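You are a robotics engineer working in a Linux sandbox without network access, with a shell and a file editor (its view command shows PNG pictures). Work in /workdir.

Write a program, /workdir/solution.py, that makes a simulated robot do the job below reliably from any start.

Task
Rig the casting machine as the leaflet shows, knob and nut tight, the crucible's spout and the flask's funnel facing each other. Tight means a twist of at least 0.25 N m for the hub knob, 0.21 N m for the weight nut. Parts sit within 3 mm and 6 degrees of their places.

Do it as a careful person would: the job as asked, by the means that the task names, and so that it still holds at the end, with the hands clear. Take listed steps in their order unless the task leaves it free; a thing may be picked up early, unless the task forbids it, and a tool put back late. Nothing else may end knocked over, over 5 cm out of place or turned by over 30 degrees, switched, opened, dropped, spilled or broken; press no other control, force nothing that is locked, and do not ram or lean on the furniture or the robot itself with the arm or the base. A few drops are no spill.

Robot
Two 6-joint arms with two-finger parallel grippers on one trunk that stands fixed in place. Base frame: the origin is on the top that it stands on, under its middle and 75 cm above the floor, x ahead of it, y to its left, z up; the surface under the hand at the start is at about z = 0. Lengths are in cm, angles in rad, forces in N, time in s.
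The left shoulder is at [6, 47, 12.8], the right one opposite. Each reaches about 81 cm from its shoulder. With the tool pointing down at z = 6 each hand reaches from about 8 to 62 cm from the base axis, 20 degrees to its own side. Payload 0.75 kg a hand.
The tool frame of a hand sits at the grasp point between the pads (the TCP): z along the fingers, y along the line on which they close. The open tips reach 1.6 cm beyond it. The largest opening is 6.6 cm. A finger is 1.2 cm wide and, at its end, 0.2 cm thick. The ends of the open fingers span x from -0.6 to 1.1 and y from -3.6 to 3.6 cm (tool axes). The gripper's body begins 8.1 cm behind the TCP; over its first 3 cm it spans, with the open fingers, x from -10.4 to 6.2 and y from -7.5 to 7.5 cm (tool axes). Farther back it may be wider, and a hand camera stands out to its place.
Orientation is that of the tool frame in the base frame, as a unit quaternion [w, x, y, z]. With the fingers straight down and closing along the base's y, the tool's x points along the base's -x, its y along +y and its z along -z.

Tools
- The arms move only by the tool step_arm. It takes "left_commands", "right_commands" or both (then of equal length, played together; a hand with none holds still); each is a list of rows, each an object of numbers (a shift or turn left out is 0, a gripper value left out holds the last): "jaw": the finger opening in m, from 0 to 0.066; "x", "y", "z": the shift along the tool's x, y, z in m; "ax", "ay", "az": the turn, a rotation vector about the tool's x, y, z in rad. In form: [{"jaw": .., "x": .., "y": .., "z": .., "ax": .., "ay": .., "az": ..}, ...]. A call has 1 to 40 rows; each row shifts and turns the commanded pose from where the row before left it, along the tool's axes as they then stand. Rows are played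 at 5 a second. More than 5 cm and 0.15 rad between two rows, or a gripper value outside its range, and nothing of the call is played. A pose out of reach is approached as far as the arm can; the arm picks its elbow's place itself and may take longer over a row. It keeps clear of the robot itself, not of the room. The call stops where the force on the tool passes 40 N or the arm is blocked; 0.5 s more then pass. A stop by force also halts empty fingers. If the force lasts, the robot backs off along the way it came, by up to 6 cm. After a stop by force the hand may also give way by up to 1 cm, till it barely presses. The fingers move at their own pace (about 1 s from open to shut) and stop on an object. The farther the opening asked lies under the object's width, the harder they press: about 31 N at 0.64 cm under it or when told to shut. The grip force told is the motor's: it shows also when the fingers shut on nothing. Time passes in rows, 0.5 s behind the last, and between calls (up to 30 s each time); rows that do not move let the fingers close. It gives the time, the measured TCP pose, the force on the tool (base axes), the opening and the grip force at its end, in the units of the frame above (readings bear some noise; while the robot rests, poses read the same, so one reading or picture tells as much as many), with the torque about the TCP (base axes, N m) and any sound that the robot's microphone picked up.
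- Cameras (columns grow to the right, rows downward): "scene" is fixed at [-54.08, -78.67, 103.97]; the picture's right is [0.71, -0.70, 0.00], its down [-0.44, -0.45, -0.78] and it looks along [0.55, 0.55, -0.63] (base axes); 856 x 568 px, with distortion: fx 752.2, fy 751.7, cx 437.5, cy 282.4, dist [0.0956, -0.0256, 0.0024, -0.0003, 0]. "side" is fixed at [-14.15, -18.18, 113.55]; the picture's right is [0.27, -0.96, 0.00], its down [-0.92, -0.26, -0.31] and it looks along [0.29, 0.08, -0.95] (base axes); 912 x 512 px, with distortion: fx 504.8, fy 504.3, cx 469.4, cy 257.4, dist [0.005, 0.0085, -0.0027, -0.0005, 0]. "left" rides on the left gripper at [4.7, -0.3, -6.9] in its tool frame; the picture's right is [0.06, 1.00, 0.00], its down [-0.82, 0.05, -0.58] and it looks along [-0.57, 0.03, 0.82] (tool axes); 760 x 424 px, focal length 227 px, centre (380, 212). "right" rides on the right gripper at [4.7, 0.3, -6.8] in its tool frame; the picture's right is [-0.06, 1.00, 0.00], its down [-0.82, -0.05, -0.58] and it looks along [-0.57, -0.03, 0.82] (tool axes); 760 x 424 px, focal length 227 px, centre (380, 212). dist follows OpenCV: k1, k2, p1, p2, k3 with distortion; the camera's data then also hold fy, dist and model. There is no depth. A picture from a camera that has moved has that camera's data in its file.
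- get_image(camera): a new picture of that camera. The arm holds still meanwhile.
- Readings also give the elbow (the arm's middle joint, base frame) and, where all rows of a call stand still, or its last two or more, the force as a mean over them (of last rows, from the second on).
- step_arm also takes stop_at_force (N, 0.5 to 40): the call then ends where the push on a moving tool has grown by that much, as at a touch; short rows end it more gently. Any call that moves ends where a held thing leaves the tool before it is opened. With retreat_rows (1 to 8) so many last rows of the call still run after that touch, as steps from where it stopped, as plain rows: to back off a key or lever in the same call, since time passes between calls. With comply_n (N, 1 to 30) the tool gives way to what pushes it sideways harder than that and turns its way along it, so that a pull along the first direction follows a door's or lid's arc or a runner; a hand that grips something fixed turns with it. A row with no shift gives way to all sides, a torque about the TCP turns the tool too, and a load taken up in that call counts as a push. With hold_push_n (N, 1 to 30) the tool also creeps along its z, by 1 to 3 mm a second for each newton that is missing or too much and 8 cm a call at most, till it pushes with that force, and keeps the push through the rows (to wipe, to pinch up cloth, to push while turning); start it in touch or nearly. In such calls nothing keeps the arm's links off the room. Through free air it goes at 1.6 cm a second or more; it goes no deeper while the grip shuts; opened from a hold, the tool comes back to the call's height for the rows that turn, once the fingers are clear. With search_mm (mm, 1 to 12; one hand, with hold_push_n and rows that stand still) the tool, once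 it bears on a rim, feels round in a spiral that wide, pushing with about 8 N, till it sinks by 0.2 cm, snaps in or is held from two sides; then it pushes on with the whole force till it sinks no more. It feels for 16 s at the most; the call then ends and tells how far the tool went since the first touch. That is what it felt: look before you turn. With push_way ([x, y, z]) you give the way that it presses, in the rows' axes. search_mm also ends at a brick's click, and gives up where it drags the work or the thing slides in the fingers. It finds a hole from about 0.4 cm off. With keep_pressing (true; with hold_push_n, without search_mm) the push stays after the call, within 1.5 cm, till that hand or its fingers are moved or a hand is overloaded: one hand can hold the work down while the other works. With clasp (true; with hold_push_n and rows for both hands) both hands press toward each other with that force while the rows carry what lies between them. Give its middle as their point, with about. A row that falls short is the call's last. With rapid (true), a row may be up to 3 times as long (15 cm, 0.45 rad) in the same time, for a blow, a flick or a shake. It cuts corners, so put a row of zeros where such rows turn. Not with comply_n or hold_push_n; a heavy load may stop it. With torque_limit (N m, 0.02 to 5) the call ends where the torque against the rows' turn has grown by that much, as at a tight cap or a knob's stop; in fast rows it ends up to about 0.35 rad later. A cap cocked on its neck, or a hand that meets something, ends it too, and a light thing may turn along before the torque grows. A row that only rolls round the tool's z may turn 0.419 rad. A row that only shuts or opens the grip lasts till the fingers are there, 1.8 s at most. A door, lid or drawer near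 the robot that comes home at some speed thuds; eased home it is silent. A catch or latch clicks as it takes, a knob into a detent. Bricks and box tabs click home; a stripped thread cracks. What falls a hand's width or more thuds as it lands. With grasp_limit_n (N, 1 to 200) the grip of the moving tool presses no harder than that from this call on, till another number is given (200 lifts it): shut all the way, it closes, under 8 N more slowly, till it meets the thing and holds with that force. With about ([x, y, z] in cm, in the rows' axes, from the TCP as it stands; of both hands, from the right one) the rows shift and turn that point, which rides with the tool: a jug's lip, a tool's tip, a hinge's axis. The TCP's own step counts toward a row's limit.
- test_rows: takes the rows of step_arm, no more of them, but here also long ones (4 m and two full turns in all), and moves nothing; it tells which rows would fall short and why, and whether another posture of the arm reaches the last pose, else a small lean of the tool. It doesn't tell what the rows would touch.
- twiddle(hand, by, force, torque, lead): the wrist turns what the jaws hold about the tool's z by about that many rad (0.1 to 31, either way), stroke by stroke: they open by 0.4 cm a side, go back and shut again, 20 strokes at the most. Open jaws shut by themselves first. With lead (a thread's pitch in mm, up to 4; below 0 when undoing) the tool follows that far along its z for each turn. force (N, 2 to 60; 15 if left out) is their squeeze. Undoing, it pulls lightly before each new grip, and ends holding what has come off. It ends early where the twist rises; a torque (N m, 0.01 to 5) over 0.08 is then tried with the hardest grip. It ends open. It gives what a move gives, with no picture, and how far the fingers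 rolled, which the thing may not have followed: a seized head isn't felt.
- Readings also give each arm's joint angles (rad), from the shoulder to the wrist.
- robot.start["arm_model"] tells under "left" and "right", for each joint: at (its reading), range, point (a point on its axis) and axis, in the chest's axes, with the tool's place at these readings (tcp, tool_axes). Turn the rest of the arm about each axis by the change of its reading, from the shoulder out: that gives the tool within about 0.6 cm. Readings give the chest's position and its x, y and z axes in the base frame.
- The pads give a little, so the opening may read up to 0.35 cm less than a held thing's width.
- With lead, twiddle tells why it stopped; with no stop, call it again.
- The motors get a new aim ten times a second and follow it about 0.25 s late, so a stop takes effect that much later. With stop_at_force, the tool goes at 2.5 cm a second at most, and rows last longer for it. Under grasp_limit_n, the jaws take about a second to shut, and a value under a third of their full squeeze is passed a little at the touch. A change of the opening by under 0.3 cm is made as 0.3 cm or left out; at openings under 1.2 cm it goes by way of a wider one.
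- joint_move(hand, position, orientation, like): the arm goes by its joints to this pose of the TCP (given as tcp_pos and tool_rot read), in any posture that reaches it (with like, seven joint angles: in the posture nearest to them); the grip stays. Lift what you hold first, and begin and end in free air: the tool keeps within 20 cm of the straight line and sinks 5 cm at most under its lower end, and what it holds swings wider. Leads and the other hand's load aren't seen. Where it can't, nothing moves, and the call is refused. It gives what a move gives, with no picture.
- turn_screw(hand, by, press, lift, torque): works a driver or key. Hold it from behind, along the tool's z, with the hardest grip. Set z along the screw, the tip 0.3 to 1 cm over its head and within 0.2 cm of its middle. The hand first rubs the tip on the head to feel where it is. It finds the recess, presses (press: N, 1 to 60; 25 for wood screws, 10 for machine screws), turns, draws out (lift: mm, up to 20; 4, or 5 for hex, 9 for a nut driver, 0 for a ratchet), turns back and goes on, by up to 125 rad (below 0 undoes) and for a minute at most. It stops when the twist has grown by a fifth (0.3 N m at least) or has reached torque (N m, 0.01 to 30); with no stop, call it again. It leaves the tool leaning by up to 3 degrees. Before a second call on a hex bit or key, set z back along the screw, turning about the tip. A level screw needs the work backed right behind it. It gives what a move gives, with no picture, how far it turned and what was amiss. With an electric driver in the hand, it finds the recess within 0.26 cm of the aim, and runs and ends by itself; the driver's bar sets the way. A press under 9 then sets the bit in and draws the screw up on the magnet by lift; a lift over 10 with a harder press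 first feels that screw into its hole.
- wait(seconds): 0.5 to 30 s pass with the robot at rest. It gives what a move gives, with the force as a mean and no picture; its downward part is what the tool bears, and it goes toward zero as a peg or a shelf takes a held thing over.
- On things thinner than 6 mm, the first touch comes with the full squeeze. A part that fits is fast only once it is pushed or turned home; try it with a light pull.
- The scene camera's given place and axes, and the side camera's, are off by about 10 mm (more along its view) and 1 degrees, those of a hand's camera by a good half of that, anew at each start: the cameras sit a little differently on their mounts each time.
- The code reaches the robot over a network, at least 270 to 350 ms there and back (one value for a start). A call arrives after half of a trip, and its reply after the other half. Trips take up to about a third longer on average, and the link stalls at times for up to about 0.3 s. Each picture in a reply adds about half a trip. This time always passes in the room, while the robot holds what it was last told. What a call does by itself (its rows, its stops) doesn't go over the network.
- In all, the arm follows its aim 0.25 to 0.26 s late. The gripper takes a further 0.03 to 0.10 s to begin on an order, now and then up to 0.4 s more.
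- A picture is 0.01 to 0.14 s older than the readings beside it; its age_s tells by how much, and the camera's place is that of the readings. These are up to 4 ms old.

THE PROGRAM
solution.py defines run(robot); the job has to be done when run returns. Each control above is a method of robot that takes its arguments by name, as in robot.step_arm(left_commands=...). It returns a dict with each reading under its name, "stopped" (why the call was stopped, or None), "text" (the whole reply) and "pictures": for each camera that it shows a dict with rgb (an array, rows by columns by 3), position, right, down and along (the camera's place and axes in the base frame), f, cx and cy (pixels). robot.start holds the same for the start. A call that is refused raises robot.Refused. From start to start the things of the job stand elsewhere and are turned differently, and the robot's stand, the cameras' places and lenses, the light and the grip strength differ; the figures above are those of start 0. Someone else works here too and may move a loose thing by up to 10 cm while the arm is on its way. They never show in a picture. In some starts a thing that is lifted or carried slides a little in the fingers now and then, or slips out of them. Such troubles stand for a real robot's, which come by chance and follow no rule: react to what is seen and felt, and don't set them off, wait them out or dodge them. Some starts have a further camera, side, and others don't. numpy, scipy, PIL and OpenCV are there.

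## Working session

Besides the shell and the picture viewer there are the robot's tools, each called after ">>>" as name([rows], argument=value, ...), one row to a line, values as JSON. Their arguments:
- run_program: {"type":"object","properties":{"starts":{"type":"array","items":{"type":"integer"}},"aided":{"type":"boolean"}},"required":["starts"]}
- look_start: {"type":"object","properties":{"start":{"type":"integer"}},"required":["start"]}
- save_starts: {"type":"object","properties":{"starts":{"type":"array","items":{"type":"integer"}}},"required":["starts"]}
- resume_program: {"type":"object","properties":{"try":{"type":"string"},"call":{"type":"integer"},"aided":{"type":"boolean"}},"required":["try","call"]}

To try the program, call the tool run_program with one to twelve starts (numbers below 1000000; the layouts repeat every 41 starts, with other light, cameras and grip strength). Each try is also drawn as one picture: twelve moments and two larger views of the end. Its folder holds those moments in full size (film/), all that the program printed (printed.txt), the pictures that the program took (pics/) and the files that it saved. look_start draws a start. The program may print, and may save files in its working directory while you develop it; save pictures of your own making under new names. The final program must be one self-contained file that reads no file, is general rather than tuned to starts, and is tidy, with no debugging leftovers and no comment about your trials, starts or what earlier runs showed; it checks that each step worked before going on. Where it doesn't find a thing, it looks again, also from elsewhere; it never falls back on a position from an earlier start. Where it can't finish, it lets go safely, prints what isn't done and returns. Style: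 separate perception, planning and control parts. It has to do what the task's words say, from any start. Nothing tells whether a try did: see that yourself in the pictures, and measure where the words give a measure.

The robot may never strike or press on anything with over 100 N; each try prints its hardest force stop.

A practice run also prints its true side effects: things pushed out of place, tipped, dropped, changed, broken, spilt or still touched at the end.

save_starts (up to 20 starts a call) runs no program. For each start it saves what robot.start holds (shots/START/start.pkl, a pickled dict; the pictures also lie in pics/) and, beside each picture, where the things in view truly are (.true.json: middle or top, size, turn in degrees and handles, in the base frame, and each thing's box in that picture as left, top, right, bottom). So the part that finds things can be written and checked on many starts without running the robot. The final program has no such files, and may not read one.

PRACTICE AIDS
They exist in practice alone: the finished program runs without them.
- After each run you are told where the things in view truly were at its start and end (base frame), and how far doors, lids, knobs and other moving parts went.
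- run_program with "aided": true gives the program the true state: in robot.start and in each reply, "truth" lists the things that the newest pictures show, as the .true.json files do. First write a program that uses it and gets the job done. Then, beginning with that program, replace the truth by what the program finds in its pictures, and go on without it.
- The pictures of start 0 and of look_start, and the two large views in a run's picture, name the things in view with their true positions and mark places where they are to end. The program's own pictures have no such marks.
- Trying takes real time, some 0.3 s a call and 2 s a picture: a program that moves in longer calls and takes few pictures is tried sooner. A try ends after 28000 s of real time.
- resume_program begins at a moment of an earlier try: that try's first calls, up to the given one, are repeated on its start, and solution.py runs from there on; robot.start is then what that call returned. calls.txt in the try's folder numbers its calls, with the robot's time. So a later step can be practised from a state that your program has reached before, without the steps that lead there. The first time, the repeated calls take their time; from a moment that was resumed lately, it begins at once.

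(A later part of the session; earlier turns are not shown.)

```bash
cd /workdir && cat src/d_view.py; cat lg.sh
```

```text
# ======================================================================================
# Perception: pictures, and bodies fitted to their edges
# ======================================================================================

class View:
    """A hand camera's picture, and the pose that the camera is believed to have had."""

    DIRECTIONS = 8

    def __init__(self, picture, camera):
        self.rgb = np.ascontiguousarray(picture["rgb"])
        self.f, self.centre = picture["f"], np.array([picture["cx"], picture["cy"]]) - 0.5
        self.size = np.array(self.rgb.shape[1::-1])
        self.tone = cv2.GaussianBlur((self.rgb.astype(np.float32) ** 2).astype(np.uint16), (0, 0), 0.6)
        self.camera = camera
        self.blockers = []

    def project(self, local):
        return self.centre + self.f * local[..., :2] / np.maximum(local[..., 2:], 1e-3)

    def pixel(self, points):
        return self.project(apply(inverse(self.camera), points))

    def inside(self, pixels, margin=2):
        return np.all((pixels >= margin) & (pixels <= self.size - 1 - margin), axis=-1)

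    def rays(self, pixels):
        pixels = np.asarray(pixels, float)
        local = np.concatenate([(pixels - self.centre) / self.f, np.ones(pixels.shape[:-1] + (1,))], axis=-1)
        return local @ self.camera[:3, :3].T

    def on_level(self, pixels, z):
        rays = self.rays(pixels)
        return self.camera[:3, 3] + rays * (z - self.camera[2, 3]) / np.minimum(rays[..., 2:], -1e-3)

    def depth(self, point):
        return (point - self.camera[:3, 3]) @ self.camera[:3, 2]

    def light(self, pixels):
        """The linear light, from 0 to 1, at an array of pixels."""
        pixels = pixels.astype(np.float32)
        tone = cv2.remap(self.tone, pixels[..., 0], pixels[..., 1], cv2.INTER_LINEAR, borderMode=cv2.BORDER_REPLICATE)
        return tone * np.float32(255 ** -2)

    def ridges(self):
        """For each of some directions, how clearly an edge runs across it at each pixel (0 to 255)."""
        tone = self.tone * np.float32(255 ** -2)
        mean = np.full(3, 1 / 3, np.float32)
        across, down = (cv2.Sobel(tone, -1, dx, 1 - dx, scale=1 / 8) / (tone @ mean + 0.01)[..., None] for dx in (1, 0))
        layers = []
        for angle in np.arange(self.DIRECTIONS) * np.pi / self.DIRECTIONS:
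            c, s = np.float32(np.cos(angle)), np.float32(np.sin(angle))
            power, stray = ((change * change) @ (9 * mean) - 8 * (change @ mean) ** 2
                            for change in (c * across + s * down, c * down - s * across))
            clear = power / (power + 2 * stray + 0.2 ** 2)
            layers.append(cv2.dilate((255 * clear).astype(np.uint8), np.ones((2, 2))))
        return np.array(layers)

    def silhouette(self, bodies, grow=0):
        """Which pixels the bodies (shape, pose) cover."""
        mask = np.zeros(self.size[::-1], np.uint8)
        for shape, where in bodies:
            for corners in shape.hulls:
                seen = apply(inverse(self.camera) @ where, corners)
                if (seen[:, 2] > 0.3).sum() > 2:
                    pixels = np.clip(self.project(seen[seen[:, 2] > 0.3]), -9000, 9000)
                    cv2.fillConvexPoly(mask, cv2.convexHull(np.round(pixels).astype(np.int32)), 1)
        return cv2.dilate(mask, np.ones((2 * grow + 1,) * 2)) > 0

    def look_up(self, image, points):
        """An image's values where the points show, and zero for those outside the picture."""
        seen = apply(inverse(self.camera), points)
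        pixels = np.round(self.project(seen))
        shown = self.inside(pixels, 0) & (seen[..., 2] > 1)
        column, row = np.moveaxis(np.where(shown[..., None], pixels, 0).astype(int), -1, 0)
        return image[row, column] * shown

    def riders(self):
        """The bodies that ride with the camera and block its view."""
        return [(shape, self.camera @ local) for shape, local in self.blockers]

    def hidden(self, points, others=(), least=0.04):
        """Which points lie behind one of the other (shape, pose), or behind what rides with the camera."""
        hidden, eye = np.zeros(len(points), bool), self.camera[:3, 3]
        ways = unit(points - eye)
        for shape, where in self.riders() + list(others):
            to, radius = where[:3, :3] @ shape.ball[0] + where[:3, 3] - eye, shape.ball[1]
            near = np.flatnonzero(~hidden & (to @ to - np.maximum(ways @ to, 0) ** 2 < radius ** 2))
            if near.size:
                back = inverse(where)
                hidden[near] = shape.hides(apply(back, eye), apply(back, points[near]), least)
        return hidden

    def outline(self, shape, where, others=(), pitch=2.0):
        """The visible edge points of a body and their directions, in its own frame, about pitch pixels apart."""
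        local = inverse(self.camera) @ where
        points, tangents = shape.edges(inverse(local)[:3, 3])
        seen = apply(local, points)
        pixels = self.project(seen)
        stride = np.linalg.norm(self.project(seen + shape.spacing * tangents @ local[:3, :3].T) - pixels, axis=1)
        count = np.floor(np.cumsum(np.minimum(stride / pitch, 1)))
        keep = (np.diff(count, prepend=-1) > 0) & (seen[:, 2] > 1) & self.inside(pixels)
        points, tangents = points[keep], tangents[keep]
        keep = ~self.hidden(apply(where, points), [(shape, where)] + list(others))
        return points[keep], tangents[keep]

    def normals(self, where, points, tangents):
        """The pixels of a body's edge points, and the edges' normals there."""
        pixels = self.pixel(apply(where, points))
        along = unit(self.pixel(apply(where, points + 0.01 * tangents)) - pixels)
        return pixels, np.c_[-along[:, 1], along[:, 0]]

    def crossings(self, pixels, normals, reach, count=3):
        """The strongest edges along each normal: their offsets in pixels and their strengths."""
        offsets = np.arange(-reach - 1.5, reach + 1.6, 0.5)
        line = pixels[:, None] + offsets[None, :, None] * normals[:, None]
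        side = np.c_[normals[:, 1], -normals[:, 0]][:, None]
        tone = sum(self.light(line + s * side) for s in (-1, 0, 1)) / 3
        change = tone[:, 2:] - tone[:, :-2]
        grey = change.mean(axis=2)
        slope = np.sqrt(grey ** 2 + 3 * ((change - grey[..., None]) ** 2).sum(axis=2))
        before, at, after = slope[:, :-2], slope[:, 1:-1], slope[:, 2:]
        strength = np.where((at >= before) & (at > after), at, 0) / (2 * tone[:, 2:-2].mean(axis=2) + 0.02)
        place = offsets[2:-2] + 0.25 * (before - after) / np.minimum(before - 2 * at + after, -1e-6)
        best = np.argsort(-strength, axis=1)[:, :count]
        return np.take_along_axis(place, best, 1), np.take_along_axis(strength, best, 1)


class Match:
    """A body's outline in one picture, and the edges that lie within reach pixels of it."""

    FEWEST = 12

    def __init__(self, view, shape, where, others, reach):
        self.view = view
        self.points, tangents = view.outline(shape, where, others)
        self.count = len(self.points)
        if self:
            self.pixels, self.normals = view.normals(where, self.points, tangents)
            self.offsets, strengths = view.crossings(self.pixels, self.normals, reach)
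            self.merits = (strengths ** 2 / (strengths ** 2 + 0.06 ** 2)
                           * np.sqrt(strengths / (strengths.max(axis=1, keepdims=True) + 1e-6)))

    def __bool__(self):
        return self.count >= self.FEWEST

    def gaps(self, where, width):
        """How far each outline point lies from its likeliest edge, and how much that edge counts."""
        moved = np.sum((self.view.pixel(apply(where, self.points)) - self.pixels) * self.normals, axis=1)
        gaps = self.offsets - moved[:, None]
        merits = self.merits / (1 + (gaps / width) ** 2) ** 2
        pick = np.arange(self.count), np.argmax(merits, axis=1)
        return gaps[pick], merits[pick]

    def support(self, where):
        """The share of the outline that lies on an edge."""
        return float(self.gaps(where, 1.2)[1].mean())

    def equations(self, where, width):
        """The normal equations for nudging the body onto the edges."""
        gaps, weights = self.gaps(where, width)
        view, levers = self.view, self.points @ where[:3, :3].T
        seen = apply(inverse(view.camera), levers + where[:3, 3])
        slopes = view.f / seen[:, 2:] * np.c_[self.normals, -np.sum(self.normals * seen[:, :2], axis=1) / seen[:, 2]]
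        slopes = slopes @ view.camera[:3, :3].T
        jacobian = np.c_[slopes, np.cross(levers, slopes)]
        weighted = jacobian.T * (weights / width ** 2)
        return weighted @ jacobian, weighted @ gaps


class Fit:
    """A body's pose as found in pictures.

    support is the share of its visible outline that lies on an edge, count the number of outline
    points, spread the covariance of a nudge to the pose, and cover the share that has the right colour.
    """

    def __init__(self, where, support=0.0, count=0, spread=np.eye(6)):
        self.pose, self.support, self.count, self.spread = where, support, count, spread
        self.cover = 0.0


def evidence(fit):
    """How many more of a fit's outline points lie on an edge than would by chance."""
    return (fit.support - 0.35) * fit.count


def narrowing(reach):
    return np.geomspace(reach * 0.8, max(0.3 * reach, 0.7), 4)


def fit_edges(views, shape, guess, sigma, others=(), reaches=(6, 3, 2), prior=None, about=None):
    """Refines a body's pose until its outline lies on the pictures' edges.

    sigma holds the standard errors of the prior pose (the guess, if none is given): three shifts
    of the point about (its origin, if none is given) and three turns.
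    """
    where, prior = guess, guess if prior is None else prior
    lever = carried(np.zeros(3) if about is None else about - prior[:3, 3])
    pull = lever.T @ np.diag(1 / np.asarray(sigma, float) ** 2) @ lever
    for reach in reaches:
        matches = list(filter(None, (Match(view, shape, where, others, reach) for view in views)))
        if not matches:
            return Fit(guess)
        for width in narrowing(reach):
            information, push = map(sum, zip(*(match.equations(where, width) for match in matches)))
            where = nudged(where, np.linalg.solve(information + pull, push + pull @ difference(prior, where)))
    counts = [match.count for match in matches]
    return Fit(where, np.average([match.support(where) for match in matches], weights=counts), sum(counts),
               np.linalg.inv(information + pull))


def slide(views, shape, guess, shifts, others=(), least=0):
    """Tries a body at many shifts; gives the pose whose outline meets the most edges, and that share.

    An outline of under least points counts as that long.
    """
    total, count = np.zeros(len(shifts)), 0
    for view in views:
        points, tangents = view.outline(shape, guess, others, pitch=4.0)
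        thin = slice(None, None, len(points) // 120 + 1)
        pixels, normals = view.normals(guess, points[thin], tangents[thin])
        seen = apply(inverse(view.camera) @ guess, points[thin]).astype(np.float32)
        moves = (shifts @ view.camera[:3, :3]).astype(np.float32)
        scale = np.float32(view.f) / np.maximum(seen[:, 2:] + moves[:, 2], 1)
        column, row = (np.clip((seen[:, i, None] + moves[:, i]) * scale + np.float32(view.centre[i] + 1), 0,
                               view.size[i] - 1).astype(np.int32) for i in (0, 1))
        layer = np.round(np.arctan2(normals[:, 1], normals[:, 0]) * view.DIRECTIONS / np.pi).astype(np.int32)
        index = ((layer % view.DIRECTIONS)[:, None] * int(view.size[1]) + row) * int(view.size[0]) + column
        total += view.ridges.ravel().take(index).sum(axis=0)
        count += len(pixels)
    best = np.argmax(total)
    return shifted(guess, shifts[best]), total[best] / 255 / max(count, least, Match.FEWEST)


def lattice(reach, pitch, axes=np.eye(3)):
    """Shifts of up to reach along each of three axes."""
    steps = [np.arange(-(r // p), r // p + 0.5) * p for r, p in np.broadcast(reach, np.ones(3) * pitch)]
    return np.stack(np.meshgrid(*steps), axis=-1).reshape(-1, 3) @ axes.T


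class Eye:
    """Where an arm's fingers and camera truly are at given joint readings; learnt from the pictures."""

    SIGMA = np.r_[[0.02] * 3, [0.05] * 3, [0.6] * 3, [0.006] * 2, 0.1, 0.1, 0.25, [0.005] * 3]

    def __init__(self, model, mount):
        self.model, self.kin, self.mount = model, model, mount
        self.errors = np.zeros(self.SIGMA.size)
        self.table_tint = None

    def find_mount(self, pictures, gap):
        """Finds the camera's place on the hand from the outline of the fingers."""
        blend = np.sqrt(np.mean([picture["rgb"].astype(np.float32) ** 2 for picture in pictures], axis=0))
        view, fingers = View(dict(pictures[0], rgb=blend), self.mount), finger_edges(gap)
        shifts = lattice((1.5, 1.5, 0), 0.05, self.mount[:3, :3])
        guesses = [slide([view], fingers, pose(depth * self.mount[:3, 2]), shifts)[0] for depth in np.linspace(-1.5, 1.5, 11)]
        fit = max((fit_edges([view], fingers, guess, [0.5] * 3 + [0.01] * 3, reaches=(8, 6, 3, 2), prior=np.eye(4))
                   for guess in guesses), key=lambda found: found.support)
        self.mount = inverse(fit.pose) @ self.mount
        return fit

    def find_table_tint(self, shots):
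        """Notes how the table top looks to this camera: it is what most of the pictures show."""
        tints = np.vstack([shot.tint()[shot.table_pixels()][::20] for shot in shots])
        tint = np.median(tints, axis=0)
        for reach in (0.2, 0.1, 0.06):
            tint = np.median(tints[np.linalg.norm(tints[:, 1:] - tint[1:], axis=1) < reach], axis=0)
        self.table_tint = tint

    def camera(self, q):
        return self.kin.forward(q)[0] @ self.mount

    def jacobian(self, q):
        camera = self.camera(q)
        return np.column_stack([difference(self.model.corrected(self.errors + step).forward(q)[0] @ self.mount, camera)
                                for step in 1e-4 * np.eye(self.errors.size)]) / 1e-4

    def prior(self):
        return self.SIGMA, -self.errors

    def nudge(self, change):
        self.errors = self.errors + change
        self.kin = self.model.corrected(self.errors)


class Shot(View):
    """A view whose camera may stand a little off from where the arm's readings put it."""

    def __init__(self, picture, eye, q, gap):
        super().__init__(picture, eye.camera(q))
        self.eye, self.q, self.sigma = eye, q, np.array([0.07] * 3 + [0.003] * 3)
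        self.blockers = [(finger_solids(gap), inverse(eye.mount))]

    @property
    def tool(self):
        return self.camera @ inverse(self.eye.mount)

    def from_tool(self):
        """This shot with the tool's frame for the outer one."""
        view = copy.copy(self)
        view.camera = self.eye.mount
        return view

    def tint(self):
        """Each pixel's brightness, and its red and its blue against its green, as logarithms."""
        red, green, blue = np.moveaxis(np.log(cv2.GaussianBlur(self.rgb, (0, 0), 0.8) + np.float32(4)), 2, 0)
        return np.dstack([(red + green + blue) / 3, red - green, blue - green])

    def unblocked(self):
        return ~self.silhouette(self.riders(), 3)

    def table_pixels(self):
        spots = self.on_level(np.dstack(np.meshgrid(*map(np.arange, self.size))), 0)
        return self.unblocked() & (abs(spots[..., 0] - 30) < 25) & (abs(spots[..., 1]) < 45)

    def colours(self):
        """Each pixel's colours as flags, judged against the table top; none where the hand is in the way."""
        light, red, blue = np.moveaxis(self.tint() - self.eye.table_tint.astype(np.float32), 2, 0)
        hue, glare = 1.75 * red + blue, self.rgb[..., 0] > 240
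        grey = (red > -0.36) & (red < -0.09) & (blue > 0.06) & (blue < 0.38)
        tests = {SEEN: True, BARE: (abs(hue) < 0.09) & (blue > -0.13) & (blue < 0.065),
                 WOOD: (hue < -0.09) & (blue > -0.4) & np.where(glare, blue < 0.08, (red > -0.2) & (blue < -0.02)),
                 RED: red > 0.3, GREEN: (red < -0.36) & (blue < 0.25), BLUE: (red < -0.25) & (blue > 0.4),
                 YELLOW: np.where(glare & (red < -0.12), blue < 0.05, (blue < -0.4) & (red < 0.3)),
                 GREY: (red > -0.36) & (blue - red > 0.11) & (abs(blue + red) < 0.15),
                 PALE: grey & (light > -0.25), DARK: grey & (light < 0.1)}
        return (sum(np.uint16(flag) * test for flag, test in tests.items()) * self.unblocked()).astype(np.uint16)

    def prior(self):
        return self.sigma, difference(self.eye.camera(self.q), self.camera)

    def nudge(self, change):
        self.camera = nudged(self.camera, change)


def adjust(shots, things, eyes, reaches, rest=()):
    """Nudges cameras, things and the eyes' errors together until all outlines lie on the pictures' edges."""
    blocks = list(shots) + list(things) + list(eyes)
    ends = np.cumsum([block.prior()[0].size for block in blocks])
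    slot = {block: np.arange(end - block.prior()[0].size, end) for block, end in zip(blocks, ends)}
    for reach in reaches:
        bodies = {thing: (thing.shape, thing.pose) for thing in list(things) + list(rest)}
        matches = [(thing, Match(shot, *bodies[thing], [bodies[b] for b in bodies if b is not thing], reach))
                   for shot in shots for thing in things if thing.may_show_in(shot)]
        slopes = {shot: shot.eye.jacobian(shot.q) for shot in shots if shot.eye in slot}
        for width in narrowing(reach):
            information, push = np.zeros((ends[-1], ends[-1])), np.zeros(ends[-1])

            def add(index, jacobian, weight, drive):
                information[np.ix_(index, index)] += jacobian.T @ weight @ jacobian
                push[index] += jacobian.T @ drive

            for block in blocks:
                sigma, strain = block.prior()
                index, jacobian = slot[block], np.eye(sigma.size)
                if block in slopes:
                    index, jacobian = np.r_[index, slot[block.eye]], np.c_[jacobian, -slopes[block]]
                add(index, jacobian, np.diag(sigma ** -2.0), strain / sigma ** 2)
            for thing, match in matches:
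                if match:
                    jacobian = np.c_[np.eye(6), -carried(thing.pose[:3, 3] - match.view.camera[:3, 3])]
                    add(np.r_[slot[thing], slot[match.view]], jacobian, *match.equations(thing.pose, width))
            change = np.linalg.solve(information, push)
            for block in blocks:
                block.nudge(change[slot[block]])
    return [(thing, match) for thing, match in matches if match]
#!/bin/bash
# lg.sh RUN [pattern] : short log
grep -v -E "travel|  held|  machine|  press|  steer|  loose|  mounted|  funnel|closed|at grasp|^ +(File|try|~|\^)|^    " runs/$1/log.txt | sed -E 's/ +/ /g; s/\[ /[/g; s/stopped in row ([0-9]+).*asked[^[]*/TORQUE(\1) /' | cut -c1-${2:-150}
```

```bash
cd /workdir && awk -F'[][]' '$2>=60 && $2<=246' runs/026_start4/log.txt | sed -E 's/ +/ /g; s/\[ /[/g' | cut -c1-170 | grep -v "  press" | head -120
```

```text
[60] steer [0.4 -0.5 -7.1] gap 3.56/27 F [0.5 0.6 -4.1] Tz 0.02 j5 -0.43
[61] steer [0.6 -0.5 -6.9] gap 3.56/27 F [-0.8 -1.1 -4.9] Tz 0.01 j5 -0.43
[62] steer [-1.1 -0. -6.4] gap 3.56/27 F [0.8 1.1 -4.1] Tz -0.01 j5 -0.43
[63] steer [-1. 0.1 -6.2] gap 3.56/27 F [0.5 1. -4. ] Tz 0.03 j5 -0.43
[64] steer [0.1 0.4 -5.2] gap 3.56/27 F [-0.4 -0.6 -4.6] Tz -0.03 j5 -0.43
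[65] steer [0.2 0.3 -5.1] gap 3.56/27 F [0. -0.6 -4.6] Tz 0.02 j5 -0.43
[66] steer [0.3 0.3 -5. ] gap 3.56/27 F [-0.4 -1. -4.1] Tz 0.02 j5 -0.43
[67] steer [0.3 0.3 -4.8] gap 3.56/27 F [-0.3 -0.6 -4.2] Tz 0.00 j5 -0.43
[68] steer [0.1 -0.1 -4.8] gap 3.56/27 F [-0.1 -0.6 -4. ] Tz -0.01 j5 -0.43
[69] steer [0.2 -0.5 -3.9] gap 3.56/27 F [0.6 0.9 -3.5] Tz 0.02 j5 -0.43
[70] steer [0.3 -0.3 -2.6] gap 3.56/27 F [-1.2 -2. -4.2] Tz 0.03 j5 -0.43
[71] steer [0.6 0.3 -0.1] gap 3.56/27 F [-1.8 -3.4 -5.1] Tz 0.04 j5 -0.43
[72] held sup 0.84 n 325 [0. -0. -0. 0.1 -0. 0. ] moved 0.84 n 325 [0.1 -0. -0. 0.1 -0. 0. ]
[72] machine 0.71 [(202, 0.68)] [0. 0.1 0.3 -0.2 -0.1 -0.2] 
[72] entered [-0.4 -0.6 -4.2 -1.1 -0.1 0.4] gap 3.56/27 F [-1.8 -3.4 -5.1] Tz 0.04 j5 -0.43
[74] press 0.40 behind -0.29 [0.2 0.3 -6.9 0.1 0.2 0.1] gap 3.56/27 F [2. 3.8 -4.5] Tz 0.02 j5 -0.43
[75] press 0.80 behind -0.07 [0.2 0.2 -8.7 0.1 0.2 0.1] gap 3.56/27 F [-1.2 -1.1 -2.1] Tz 0.08 j5 -0.43
[76] press 1.20 behind -0.04 [0.1 0.3 -12.4 0.2 0.2 0.1] gap 3.56/27 F [-0.7 -1. -2.7] Tz 0.07 j5 -0.43
[77] press 1.60 behind 0.18 [0.4 0.2 -14.2 0.1 0.3 0. ] gap 3.56/26 F [-3.4 -5.5 1.4] Tz 0.10 j5 -0.43
[78] held sup 0.83 n 318 [0.1 0. -0. -0. -0.1 0. ] moved 0.83 n 318 [0.1 0. -0. -0.1 -0.1 0. ]
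[78] machine 0.67 [(233, 0.66)] [-0.1 -0.1 -0.3 -0.1 0. -0. ] 
[78] lowered [0.3 0.1 16. -0.1 0.3 0. ] gap 3.56/26 F [-3.4 -5.5 1.4] Tz 0.10 j5 -0.43
[81] steer [-0. 0. -6.1] gap 3.56/27 F [-2.5 -5.4 -1.4] Tz 0.06 j5 -0.42
[82] steer [-0. 0. -6.] gap 3.56/27 F [-3.6 -7.3 -0.8] Tz 0.10 j5 -0.42
[83] steer [-0. -0. -4.1] gap 3.56/27 F [-3.6 -7. -0.8] Tz 0.07 j5 -0.42
[84] steer [-0. -0. -4.1] gap 3.56/27 F [-3.6 -6.5 0.9] Tz 0.11 j5 -0.42
[85] steer [-0. -0. -4.] gap 3.56/27 F [-3.3 -6.7 0.8] Tz 0.07 j5 -0.42
[86] steer [-0. -0. -3.9] gap 3.56/28 F [-2.8 -6.2 1.9] Tz 0.11 j5 -0.42
[87] shaken [0.5 -0. 15.5 -0.9 0.1 0. ] gap 3.56/27 F [-2.1 -5.9 3.6] Tz 0.08 j5 -0.42
[89] press 0.40 behind 0.39 [0.7 -0.1 -0.1 0.3 0. 0. ] gap 3.56/27 F [-3. -6.3 2.2] Tz 0.01 j5 -0.42
[90] held sup 0.83 n 320 [-0.2 0.1 -1.1 0.2 -2.1 -0.2] moved 0.84 n 320 [-0.2 0.1 -1.1 0.3 -2.2 -0.2]
[90] machine 0.69 [(236, 0.63)] [0.3 -0.1 0.2 -0.1 -0.1 -0. ] 
[90] lowered [0.4 0.2 16.4 2.1 -0.2 0.3] gap 3.56/27 F [-3. -6.3 2.2] Tz 0.01 j5 -0.42
[93] steer [-0. -0. -3.1] gap 3.56/27 F [-3.6 -6.4 -0. ] Tz 0.17 j5 -0.41
[94] steer [-0. -0. -3.] gap 3.56/27 F [-2.7 -6.1 0.6] Tz 0.14 j5 -0.41
[95] steer [-0. -0. -2.9] gap 3.56/27 F [-2.8 -5.4 1.7] Tz 0.14 j5 -0.41
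[96] steer [-0. 0. -2.8] gap 3.56/27 F [-4.8 -9.2 0.6] Tz 0.11 j5 -0.41
[97] steer [-0. 0. -2.8] gap 3.56/27 F [-3.2 -6.7 2.5] Tz 0.08 j5 -0.41
[98] steer [-0. 0. -2.7] gap 3.56/27 F [-2.9 -6.3 4.6] Tz 0.09 j5 -0.41
[99] shaken [-0.2 -0.2 13.9 -1.3 0.3 0.2] gap 3.56/27 F [-4.6 -10.2 3.5] Tz 0.11 j5 -0.41
[101] press 0.40 behind 0.40 [-0.1 -0.1 0. 0.1 0.1 0.1] gap 3.56/28 F [-1.7 -3.4 4.1] Tz 0.11 j5 -0.41
[102] held sup 0.75 n 321 [-0.4 -0.2 -2.3 0.1 -4.3 0.5] moved 0.85 n 320 [-0.4 -0.3 -2.6 0.3 -4.9 0.5]
[102] machine 0.67 [(223, 0.59)] [-0.3 0.2 -0.1 0.1 -0.1 0. ] 
[102] lowered [0.6 0.3 16.6 4.5 -0.2 -0.5] gap 3.56/28 F [-1.7 -3.4 4.1] Tz 0.11 j5 -0.41
[105] steer [-0. -0. -5.9] gap 3.56/27 F [-3. -6. -4.8] Tz 0.04 j5 -0.41
[106] steer [-0. -0. -5.8] gap 3.56/26 F [-4.1 -8.3 -4.2] Tz 0.09 j5 -0.41
[107] steer [-0. -0. -5.7] gap 3.56/27 F [-4.2 -8.6 -0.6] Tz 0.10 j5 -0.41
[108] shaken [0.6 -0.1 15.6 -0.8 0.4 -0.2] gap 3.56/27 F [-2.7 -6. -0.3] Tz 0.08 j5 -0.41
[110] press 0.40 behind 0.40 [0.6 -0.1 0. -0. 0. -0.1] gap 3.56/27 F [0.3 -0.4 -2. ] Tz 0.00 j5 -0.41
[111] press 0.80 behind 0.79 [0.6 -0.1 -0.1 0.3 -0.2 -0. ] gap 3.56/27 F [0.4 -0.4 2.5] Tz 0.04 j5 -0.41
[112] held sup 0.86 n 318 [-0. -0. -0.8 0. -1.4 0. ] moved 0.85 n 318 [-0. -0. -0.8 -0. -1.5 0. ]
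[112] machine 0.72 [(202, 0.65)] [0.1 -0.1 0.5 0.2 0. -0.2] 
[112] lowered [0.5 0.5 16. 1.1 -0.2 0.1] gap 3.56/27 F [0.4 -0.4 2.5] Tz 0.04 j5 -0.41
[115] steer [-0. -0. -4.7] gap 3.56/26 F [-3.3 -7.6 -6.4] Tz 0.04 j5 -0.41
[116] steer [-0. -0. -4.7] gap 3.56/27 F [-1.5 -3.9 -1.7] Tz 0.07 j5 -0.41
[117] shaken [0.3 0.4 15.6 -0.8 0.1 -0.2] gap 3.56/27 F [-2.8 -5.7 -2.5] Tz 0.09 j5 -0.40
[119] press 0.40 behind 0.40 [0.3 0.5 0. -0.2 0.2 0.2] gap 3.56/27 F [0.3 -0.5 -2. ] Tz 0.00 j5 -0.41
[120] press 0.80 behind 0.78 [0.4 0.4 -0.2 0.4 -0.1 0.3] gap 3.56/27 F [0.6 -0.1 2.9] Tz 0.01 j5 -0.41
[121] held sup 0.86 n 317 [0. 0. -0.2 -0. -0.5 0. ] moved 0.86 n 317 [0. -0. -0.2 -0.1 -0.5 -0. ]
[121] machine 0.74 [(203, 0.73)] [-0.1 0. -0.2 -0. -0. 0. ] 
[121] lowered [0.4 0.5 15.9 0.5 -0.1 0.3] gap 3.56/27 F [0.6 -0.1 2.9] Tz 0.01 j5 -0.41
[124] steer [-0. -0. -5.2] gap 3.56/27 F [-2.4 -4.5 -3.3] Tz 0.04 j5 -0.41
[125] steer [-0. -0. -5.2] gap 3.56/27 F [-2.9 -6. -3.9] Tz 0.02 j5 -0.41
[126] steer [-0. -0. -5.1] gap 3.56/27 F [-2.9 -5.9 -2.1] Tz 0.05 j5 -0.41
[127] steer [-0. -0. -4.4] gap 3.56/27 F [-3.3 -7. -2.6] Tz 0.07 j5 -0.41
[128] steer [-0. -0. -3.9] gap 3.56/27 F [-3.7 -8.4 -3. ] Tz 0.05 j5 -0.41
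[129] steer [-0. -0. -3.8] gap 3.56/27 F [-4. -8.2 -0. ] Tz 0.10 j5 -0.41
[130] shaken [0.5 0.3 14.2 -0.9 0.2 0.1] gap 3.56/27 F [-1.4 -3.3 5.4] Tz 0.10 j5 -0.41
[132] press 0.40 behind 0.39 [0.4 0.5 -0.1 0.5 -0.2 0.3] gap 3.56/27 F [0.2 -0.9 2.4] Tz 0.09 j5 -0.41
[133] held sup 0.86 n 307 [0.1 0. -1.9 -0.1 -3.4 -0. ] moved 0.87 n 309 [0.1 0. -1.9 -0.1 -3.5 -0. ]
[133] machine 0.75 [(201, 0.71)] [-0. 0.3 0. 0.1 -0.1 -0. ] 
[133] lowered [0.5 0.7 16.2 3.4 -0.1 0.3] gap 3.56/27 F [0.2 -0.9 2.4] Tz 0.09 j5 -0.41
[135] held sup 0.87 n 317 [0. 0. 0. -0. -0. -0.] moved 0.87 n 317 [0. 0. 0. -0. -0. -0.]
[135] machine 0.73 [(164, 0.69)] [0.1 -0.3 -0.2 -0.1 0. -0.1] 
[137] held sup 0.83 n 317 [-0. 0. -0. -0.1 -0. -0. ] moved 0.84 n 317 [-0. 0.1 -0. -0.4 -0. -0.1]
[137] machine 0.80 [(140, 0.8)] [0. 0. 0. -0. 0. -0.] 
[137] hover [1.8 2.5 2.6 1.2 -0.7 -0.1] gap 3.56/27 F [-0.5 -0.9 -4.9] Tz 0.03 j5 -0.42
[139] held sup 0.87 n 317 [-0. -0. 0. 0.1 0. 0. ] moved 0.87 n 317 [-0. -0. 0. 0.2 0. 0. ]
[139] machine 0.78 [(137, 0.71)] [0.2 -0.2 0.4 0. 0. 0.1] 
[139] hover [0.3 -1.5 -5.8 -0.4 0.5 0.1] gap 3.56/27 F [-1.2 -2.1 -4.8] Tz 0.01 j5 -0.41
[141] held sup 0.84 n 317 [-0. 0. -0. -0. 0. -0.] moved 0.84 n 317 [-0. 0. -0. -0. 0. -0.]
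[141] machine 0.75 [(151, 0.67)] [-0.3 0.1 -0.1 0.1 0.1 -0. ] 
[141] hover [-1.2 0.6 0.7 0. -0.1 0. ] gap 3.56/27 F [-1.8 -3.1 -5.2] Tz 0.02 j5 -0.42
[141] steer [-1.2 0.6 -9.3] gap 3.56/27 F [-1.8 -3.1 -5.2] Tz 0.02 j5 -0.42
[142] steer [-0.8 -0.2 -10.1] gap 3.56/27 F [-0.8 -1.9 -4.6] Tz -0.02 j5 -0.42
[143] steer [0.5 -1.1 -9.9] gap 3.56/27 F [-0.3 -1. -4.3] Tz 0.06 j5 -0.41
[144] steer [-0.2 -0.4 -8.4] gap 3.56/27 F [1. 1.6 -4.2] Tz -0.03 j5 -0.41
[145] steer [0.4 0.1 -2.4] gap 3.56/27 F [2. 3.3 -3.9] Tz 0.02 j5 -0.42
[146] steer [0.7 0.3 -2.7] gap 3.56/26 F [-1.5 -2. -5.7] Tz -0.04 j5 -0.41
[147] steer [0.6 0.1 -4.6] gap 3.56/27 F [-1.3 -2. -4.7] Tz 0.03 j5 -0.42
[148] steer [0.3 -0.8 -6.6] gap 3.56/27 F [-2.3 -4.1 -5.2] Tz 0.03 j5 -0.42
[149] steer [0.2 0.2 -6.1] gap 3.56/27 F [-2.1 -4. -5.4] Tz 0.02 j5 -0.42
[150] steer [0.2 0.1 -6. ] gap 3.56/27 F [-1.9 -2.9 -5. ] Tz 0.06 j5 -0.41
[151] steer [-0.2 -0.8 -4.8] gap 3.56/27 F [-1.2 -2.2 -4.5] Tz 0.04 j5 -0.42
[152] steer [-0.3 -0.7 -4. ] gap 3.56/26 F [-0.2 -0.8 -4.3] Tz 0.01 j5 -0.42
[153] steer [-0.4 -0.8 -2.6] gap 3.56/27 F [0.9 1.7 -4.1] Tz 0.03 j5 -0.42
[154] steer [0.5 0.7 -4. ] gap 3.56/27 F [-1. -2.3 -4.6] Tz -0.01 j5 -0.42
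[155] steer [0.6 0.7 -3.7] gap 3.56/27 F [-0.3 -1.2 -3.9] Tz 0.01 j5 -0.42
[156] steer [-0.4 0.2 0.7] gap 3.56/27 F [1.2 1.4 -4. ] Tz 0.03 j5 -0.41
[157] held sup 0.86 n 317 [-0. 0. -0. -0.2 -0. -0. ] moved 0.86 n 317 [-0. 0. 0. -0.2 -0. -0. ]
[157] machine 0.78 [(157, 0.73)] [0.1 0.3 -0. 0. -0. -0.1] 
[157] entered [0.2 -0.5 -4.7 -0.9 0.4 0. ] gap 3.56/27 F [1.2 1.4 -4. ] Tz 0.03 j5 -0.41
[159] press 0.40 behind 0.80 [0.8 2.1 4. 1.1 -0.9 -0.2] gap 3.56/27 F [2. 3.5 1.4] Tz 0.05 j5 -0.40
[160] press 0.80 behind 1.18 [0.8 2. 3.8 1.4 -1.1 -0.1] gap 3.56/27 F [2. 2.9 3.6] Tz 0.02 j5 -0.40
[161] held sup 0.86 n 316 [0. -0. -0. 0.1 -0.1 0. ] moved 0.86 n 316 [0. -0. -0. 0.1 -0.1 0. ]
[161] machine 0.75 [(167, 0.73)] [-0. -0.1 -0.4 -0. 0.1 -0.1] 
[161] lowered [1.1 2.4 34.2 1.1 -1.2 -0.1] gap 3.56/27 F [2. 2.9 3.6] Tz 0.02 j5 -0.40
[164] steer [-0. -0. -4.] gap 3.56/27 F [0.7 1.7 -0.9] Tz -0.03 j5 -0.41
[165] steer [-0. -0. -4.] gap 3.56/27 F [0.3 2.2 0. ] Tz -0.01 j5 -0.41
[166] steer [0. -0. -4.] gap 3.56/27 F [-1.6 -1.9 -2.6] Tz -0.02 j5 -0.41
[167] steer [0. -0. -3.9] gap 3.56/27 F [-0.8 -0.2 1.5] Tz -0.01 j5 -0.41
[168] steer [0. -0. -3.6] gap 3.56/26 F [0.3 1.5 5. ] Tz 0.00 j5 -0.41
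[169] shaken [0.8 0.3 32.2 -0.5 0.3 0. ] gap 3.56/27 F [-1. -2. -0.8] Tz 0.02 j5 -0.42
[171] press 0.40 behind 0.58 [0.4 0.6 1.8 0.7 -0.7 0.1] gap 3.56/27 F [0.8 0.7 -4.5] Tz 0.03 j5 -0.41
[172] press 0.80 behind 0.80 [0.6 2.3 0. 1. -0.9 0.2] gap 3.56/26 F [2.3 2.9 0.9] Tz 0.01 j5 -0.41
[173] press 1.20 behind 1.18 [0.5 2.1 -0.2 1.4 -1.1 0.3] gap 3.56/27 F [2.9 3.4 3.3] Tz 0.02 j5 -0.41
[174] held sup 0.83 n 301 [0.1 -0.1 -2.2 -0.1 -3.7 0.1] moved 0.84 n 296 [0.2 -0. -2.3 -0.2 -4. 0.1]
[174] machine 0.75 [(166, 0.69)] [-0.3 -0.1 0.2 -0.1 0. 0.1] 
[174] lowered [1. 2.9 34.5 4.7 -1.1 0.1] gap 3.56/27 F [2.9 3.4 3.3] Tz 0.02 j5 -0.41
[177] steer [0. 0. -84.3] gap 3.56/27 F [1.5 2.5 -4. ] Tz -0.02 j5 -0.56
```

```bash
cd /workdir && grep -E "funnel" runs/026_start*/log.txt | sed -E 's/ +/ /g' | cut -c1-120; awk -F'[][]' '$2>=945 && $2<=990' runs/026_start4/log.txt | sed -E 's/ +/ /g; s/\[ /[/g' | cut -c1-170 | head -60
```

```text
runs/026_start0/log.txt:[708] funnel -1.0 0.061 1.0
runs/026_start10/log.txt:[743] funnel -1.0 0.303 1.0
runs/026_start11/log.txt:[771] funnel -1.0 0.065 1.0
runs/026_start2/log.txt:[711] funnel 1.0 0.424 1.0
runs/026_start4/log.txt:[983] funnel -1.0 0.402 0.7821782178217822
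runs/026_start5/log.txt:[698] funnel -1.0 0.414 1.0
[945] press 0.70 behind 0.41 [-0.3 0.1 -2.9 0.2 -0. 0.1] gap 5.18/27 F [0.3 0. 10.2] Tz 0.03 j5 -0.46
[946] held sup 0.80 n 394 [0. 0. -0. -0. -0. -0.] moved 0.80 n 394 [0. 0. -0. -0. -0. -0.]
[946] machine 0.66 [(328, 0.73), (195, 0.47)] [0.2 -0. 0.2 0. 0. -0.1] [0. 0.1 0.1 0. -0. -0. ]
[946] lowered [-0.4 0.2 -0.9 0.2 0. 0.2] gap 5.18/27 F [0.3 0. 10.2] Tz 0.03 j5 -0.46
[950] machine 0.71 [(314, 0.7), (208, 0.55)] [-0.2 -0.1 -0.5 0.1 0.1 0. ] [-0. -0. -0. 0. 0. -0.]
[950] mounted cradle cov 1.00 [('0.83', 294, array([-0.6, 0.2, -0.3, -0.7, 0.5, 0.2])), ('0.83', 294, array([-0.6, 0.2, -0.3, -0.6, 0.5, 0.2])), ('0.83', 293, array([-0.6
[950] placed cradle [-0.6 0.2 -0.3 -0.7 0.5 0.2] ('truth', [32.4, -12.6, 8.8], 90.0, 0)
[950] travel 22 risk 0.00 [30.31 -11.82 18.48]
[952] loose flask sup 0.69 cov 1.00 n 65 [0.5 -0. -0. -0.1 0.4 1.5]
[952] travel 6 risk 0.00 [31.65 -6.82 18.48]
[954] loose flask sup 0.71 cov 1.00 n 85 [-0.3 0.3 -0.3 0.1 -1.2 -1. ]
[954] travel 11 risk 0.00 [31.65 -16.82 18.48]
[956] loose flask sup 0.64 cov 1.00 n 52 [0.2 0.3 0.2 -0.1 3.6 -0.8]
[956] travel 20 risk 0.00 [36.81 -5.75 13.48]
[958] loose flask sup 0.68 cov 0.93 n 135 [-0.9 -0. 0.6 3.1 -3.4 1.1]
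[958] TROUBLE the flask's ends do not show ['gap 6.59/0 F [-0.2 0.1 -1.2] Tz -0.01 j5 0.07', 'gap 6.37/0 F [2.6 3. 0.4] Tz 0.02 j5 2.08']
[959] travel 11 risk 0.00 [30.26 -11.77 18.53]
[961] loose flask sup 0.65 cov 1.00 n 65 [1.3 -0.5 -1.4 -0.1 0.3 0.9]
[961] travel 6 risk 0.00 [31.6 -16.77 18.53]
[963] loose flask sup 0.64 cov 1.00 n 50 [0.4 0.8 0.2 -0. 3.2 -1.7]
[963] travel 11 risk 0.00 [31.6 -6.77 18.53]
[965] loose flask sup 0.71 cov 1.00 n 86 [-1. -0.6 -0.3 0. -3.8 0.7]
[965] travel 6 risk 0.00 [36.76 -5.7 13.53]
[967] loose flask sup 0.72 cov 0.95 n 133 [-0.6 0.3 1.1 -0.1 1.1 0.2]
[967] TROUBLE the flask's ends do not show ['gap 6.59/0 F [-0.2 0.1 -1.2] Tz -0.01 j5 0.07', 'gap 6.37/0 F [-2.2 -2.6 -0.4] Tz 0.03 j5 2.08']
[968] travel 11 risk 0.00 [30.27 -11.77 18.49]
[970] loose flask sup 0.65 cov 1.00 n 64 [0.6 -0.4 -0.5 -0. 0.6 1.3]
[970] travel 5 risk 0.00 [31.61 -16.77 18.49]
[972] loose flask sup 0.66 cov 1.00 n 52 [0.8 0.2 0.7 -0.1 1.9 -1.6]
[972] travel 10 risk 0.00 [31.61 -6.77 18.49]
[974] loose flask sup 0.72 cov 1.00 n 85 [-1. 0. -1. 0.1 -3.4 0. ]
[974] travel 6 risk 0.00 [36.77 -5.71 13.49]
[976] loose flask sup 0.72 cov 0.95 n 134 [-0.4 -0.2 0.9 -0.5 0.4 0.1]
[976] TROUBLE the flask's ends do not show ['gap 6.59/0 F [-0.2 0.1 -1.2] Tz -0.01 j5 0.07', 'gap 6.37/0 F [-1.9 -2.6 -0.8] Tz 0.01 j5 2.08']
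[977] travel 11 risk 0.00 [30.28 -11.81 18.49]
[979] loose flask sup 0.68 cov 1.00 n 65 [0.4 0.7 -0.3 0.2 -1.4 -0.8]
[979] travel 6 risk 0.00 [31.62 -16.81 18.49]
[981] loose flask sup 0.67 cov 1.00 n 50 [-0.3 -0.1 0.2 -0. 4.7 -0.3]
[981] travel 11 risk 0.00 [31.62 -6.81 18.49]
[983] loose flask sup 0.68 cov 0.98 n 85 [-1.8 0.4 1.2 -0.3 -1.8 0.3]
[983] funnel -1.0 0.402 0.7821782178217822
[983] ===== flask : flask cost 1.5 (1, 0, 12) 0.0 None [40.12 -11.71 2.61] tilt 0.05
[983] travel 40 risk 0.00 [39.68 -12.27 12.79]
[986] loose flask sup 0.74 cov 1.00 n 178 [1.4 -0.9 -0.8 -2.2 1.7 -0.4]
[988] loose flask sup 0.74 cov 1.00 n 234 [-0.1 -0.3 -0.3 0.1 0.1 -0.1]
[989] at grasp [0.7 -1. -1.3 0. -0.3 0. ] gap 6.37/0 F [-0.2 -0.1 0.9] Tz -0.01 j5 -2.26
[990] closed gap 4.93/27 F [-0.2 -1. 2.6] Tz -0.02 j5 -2.26
```

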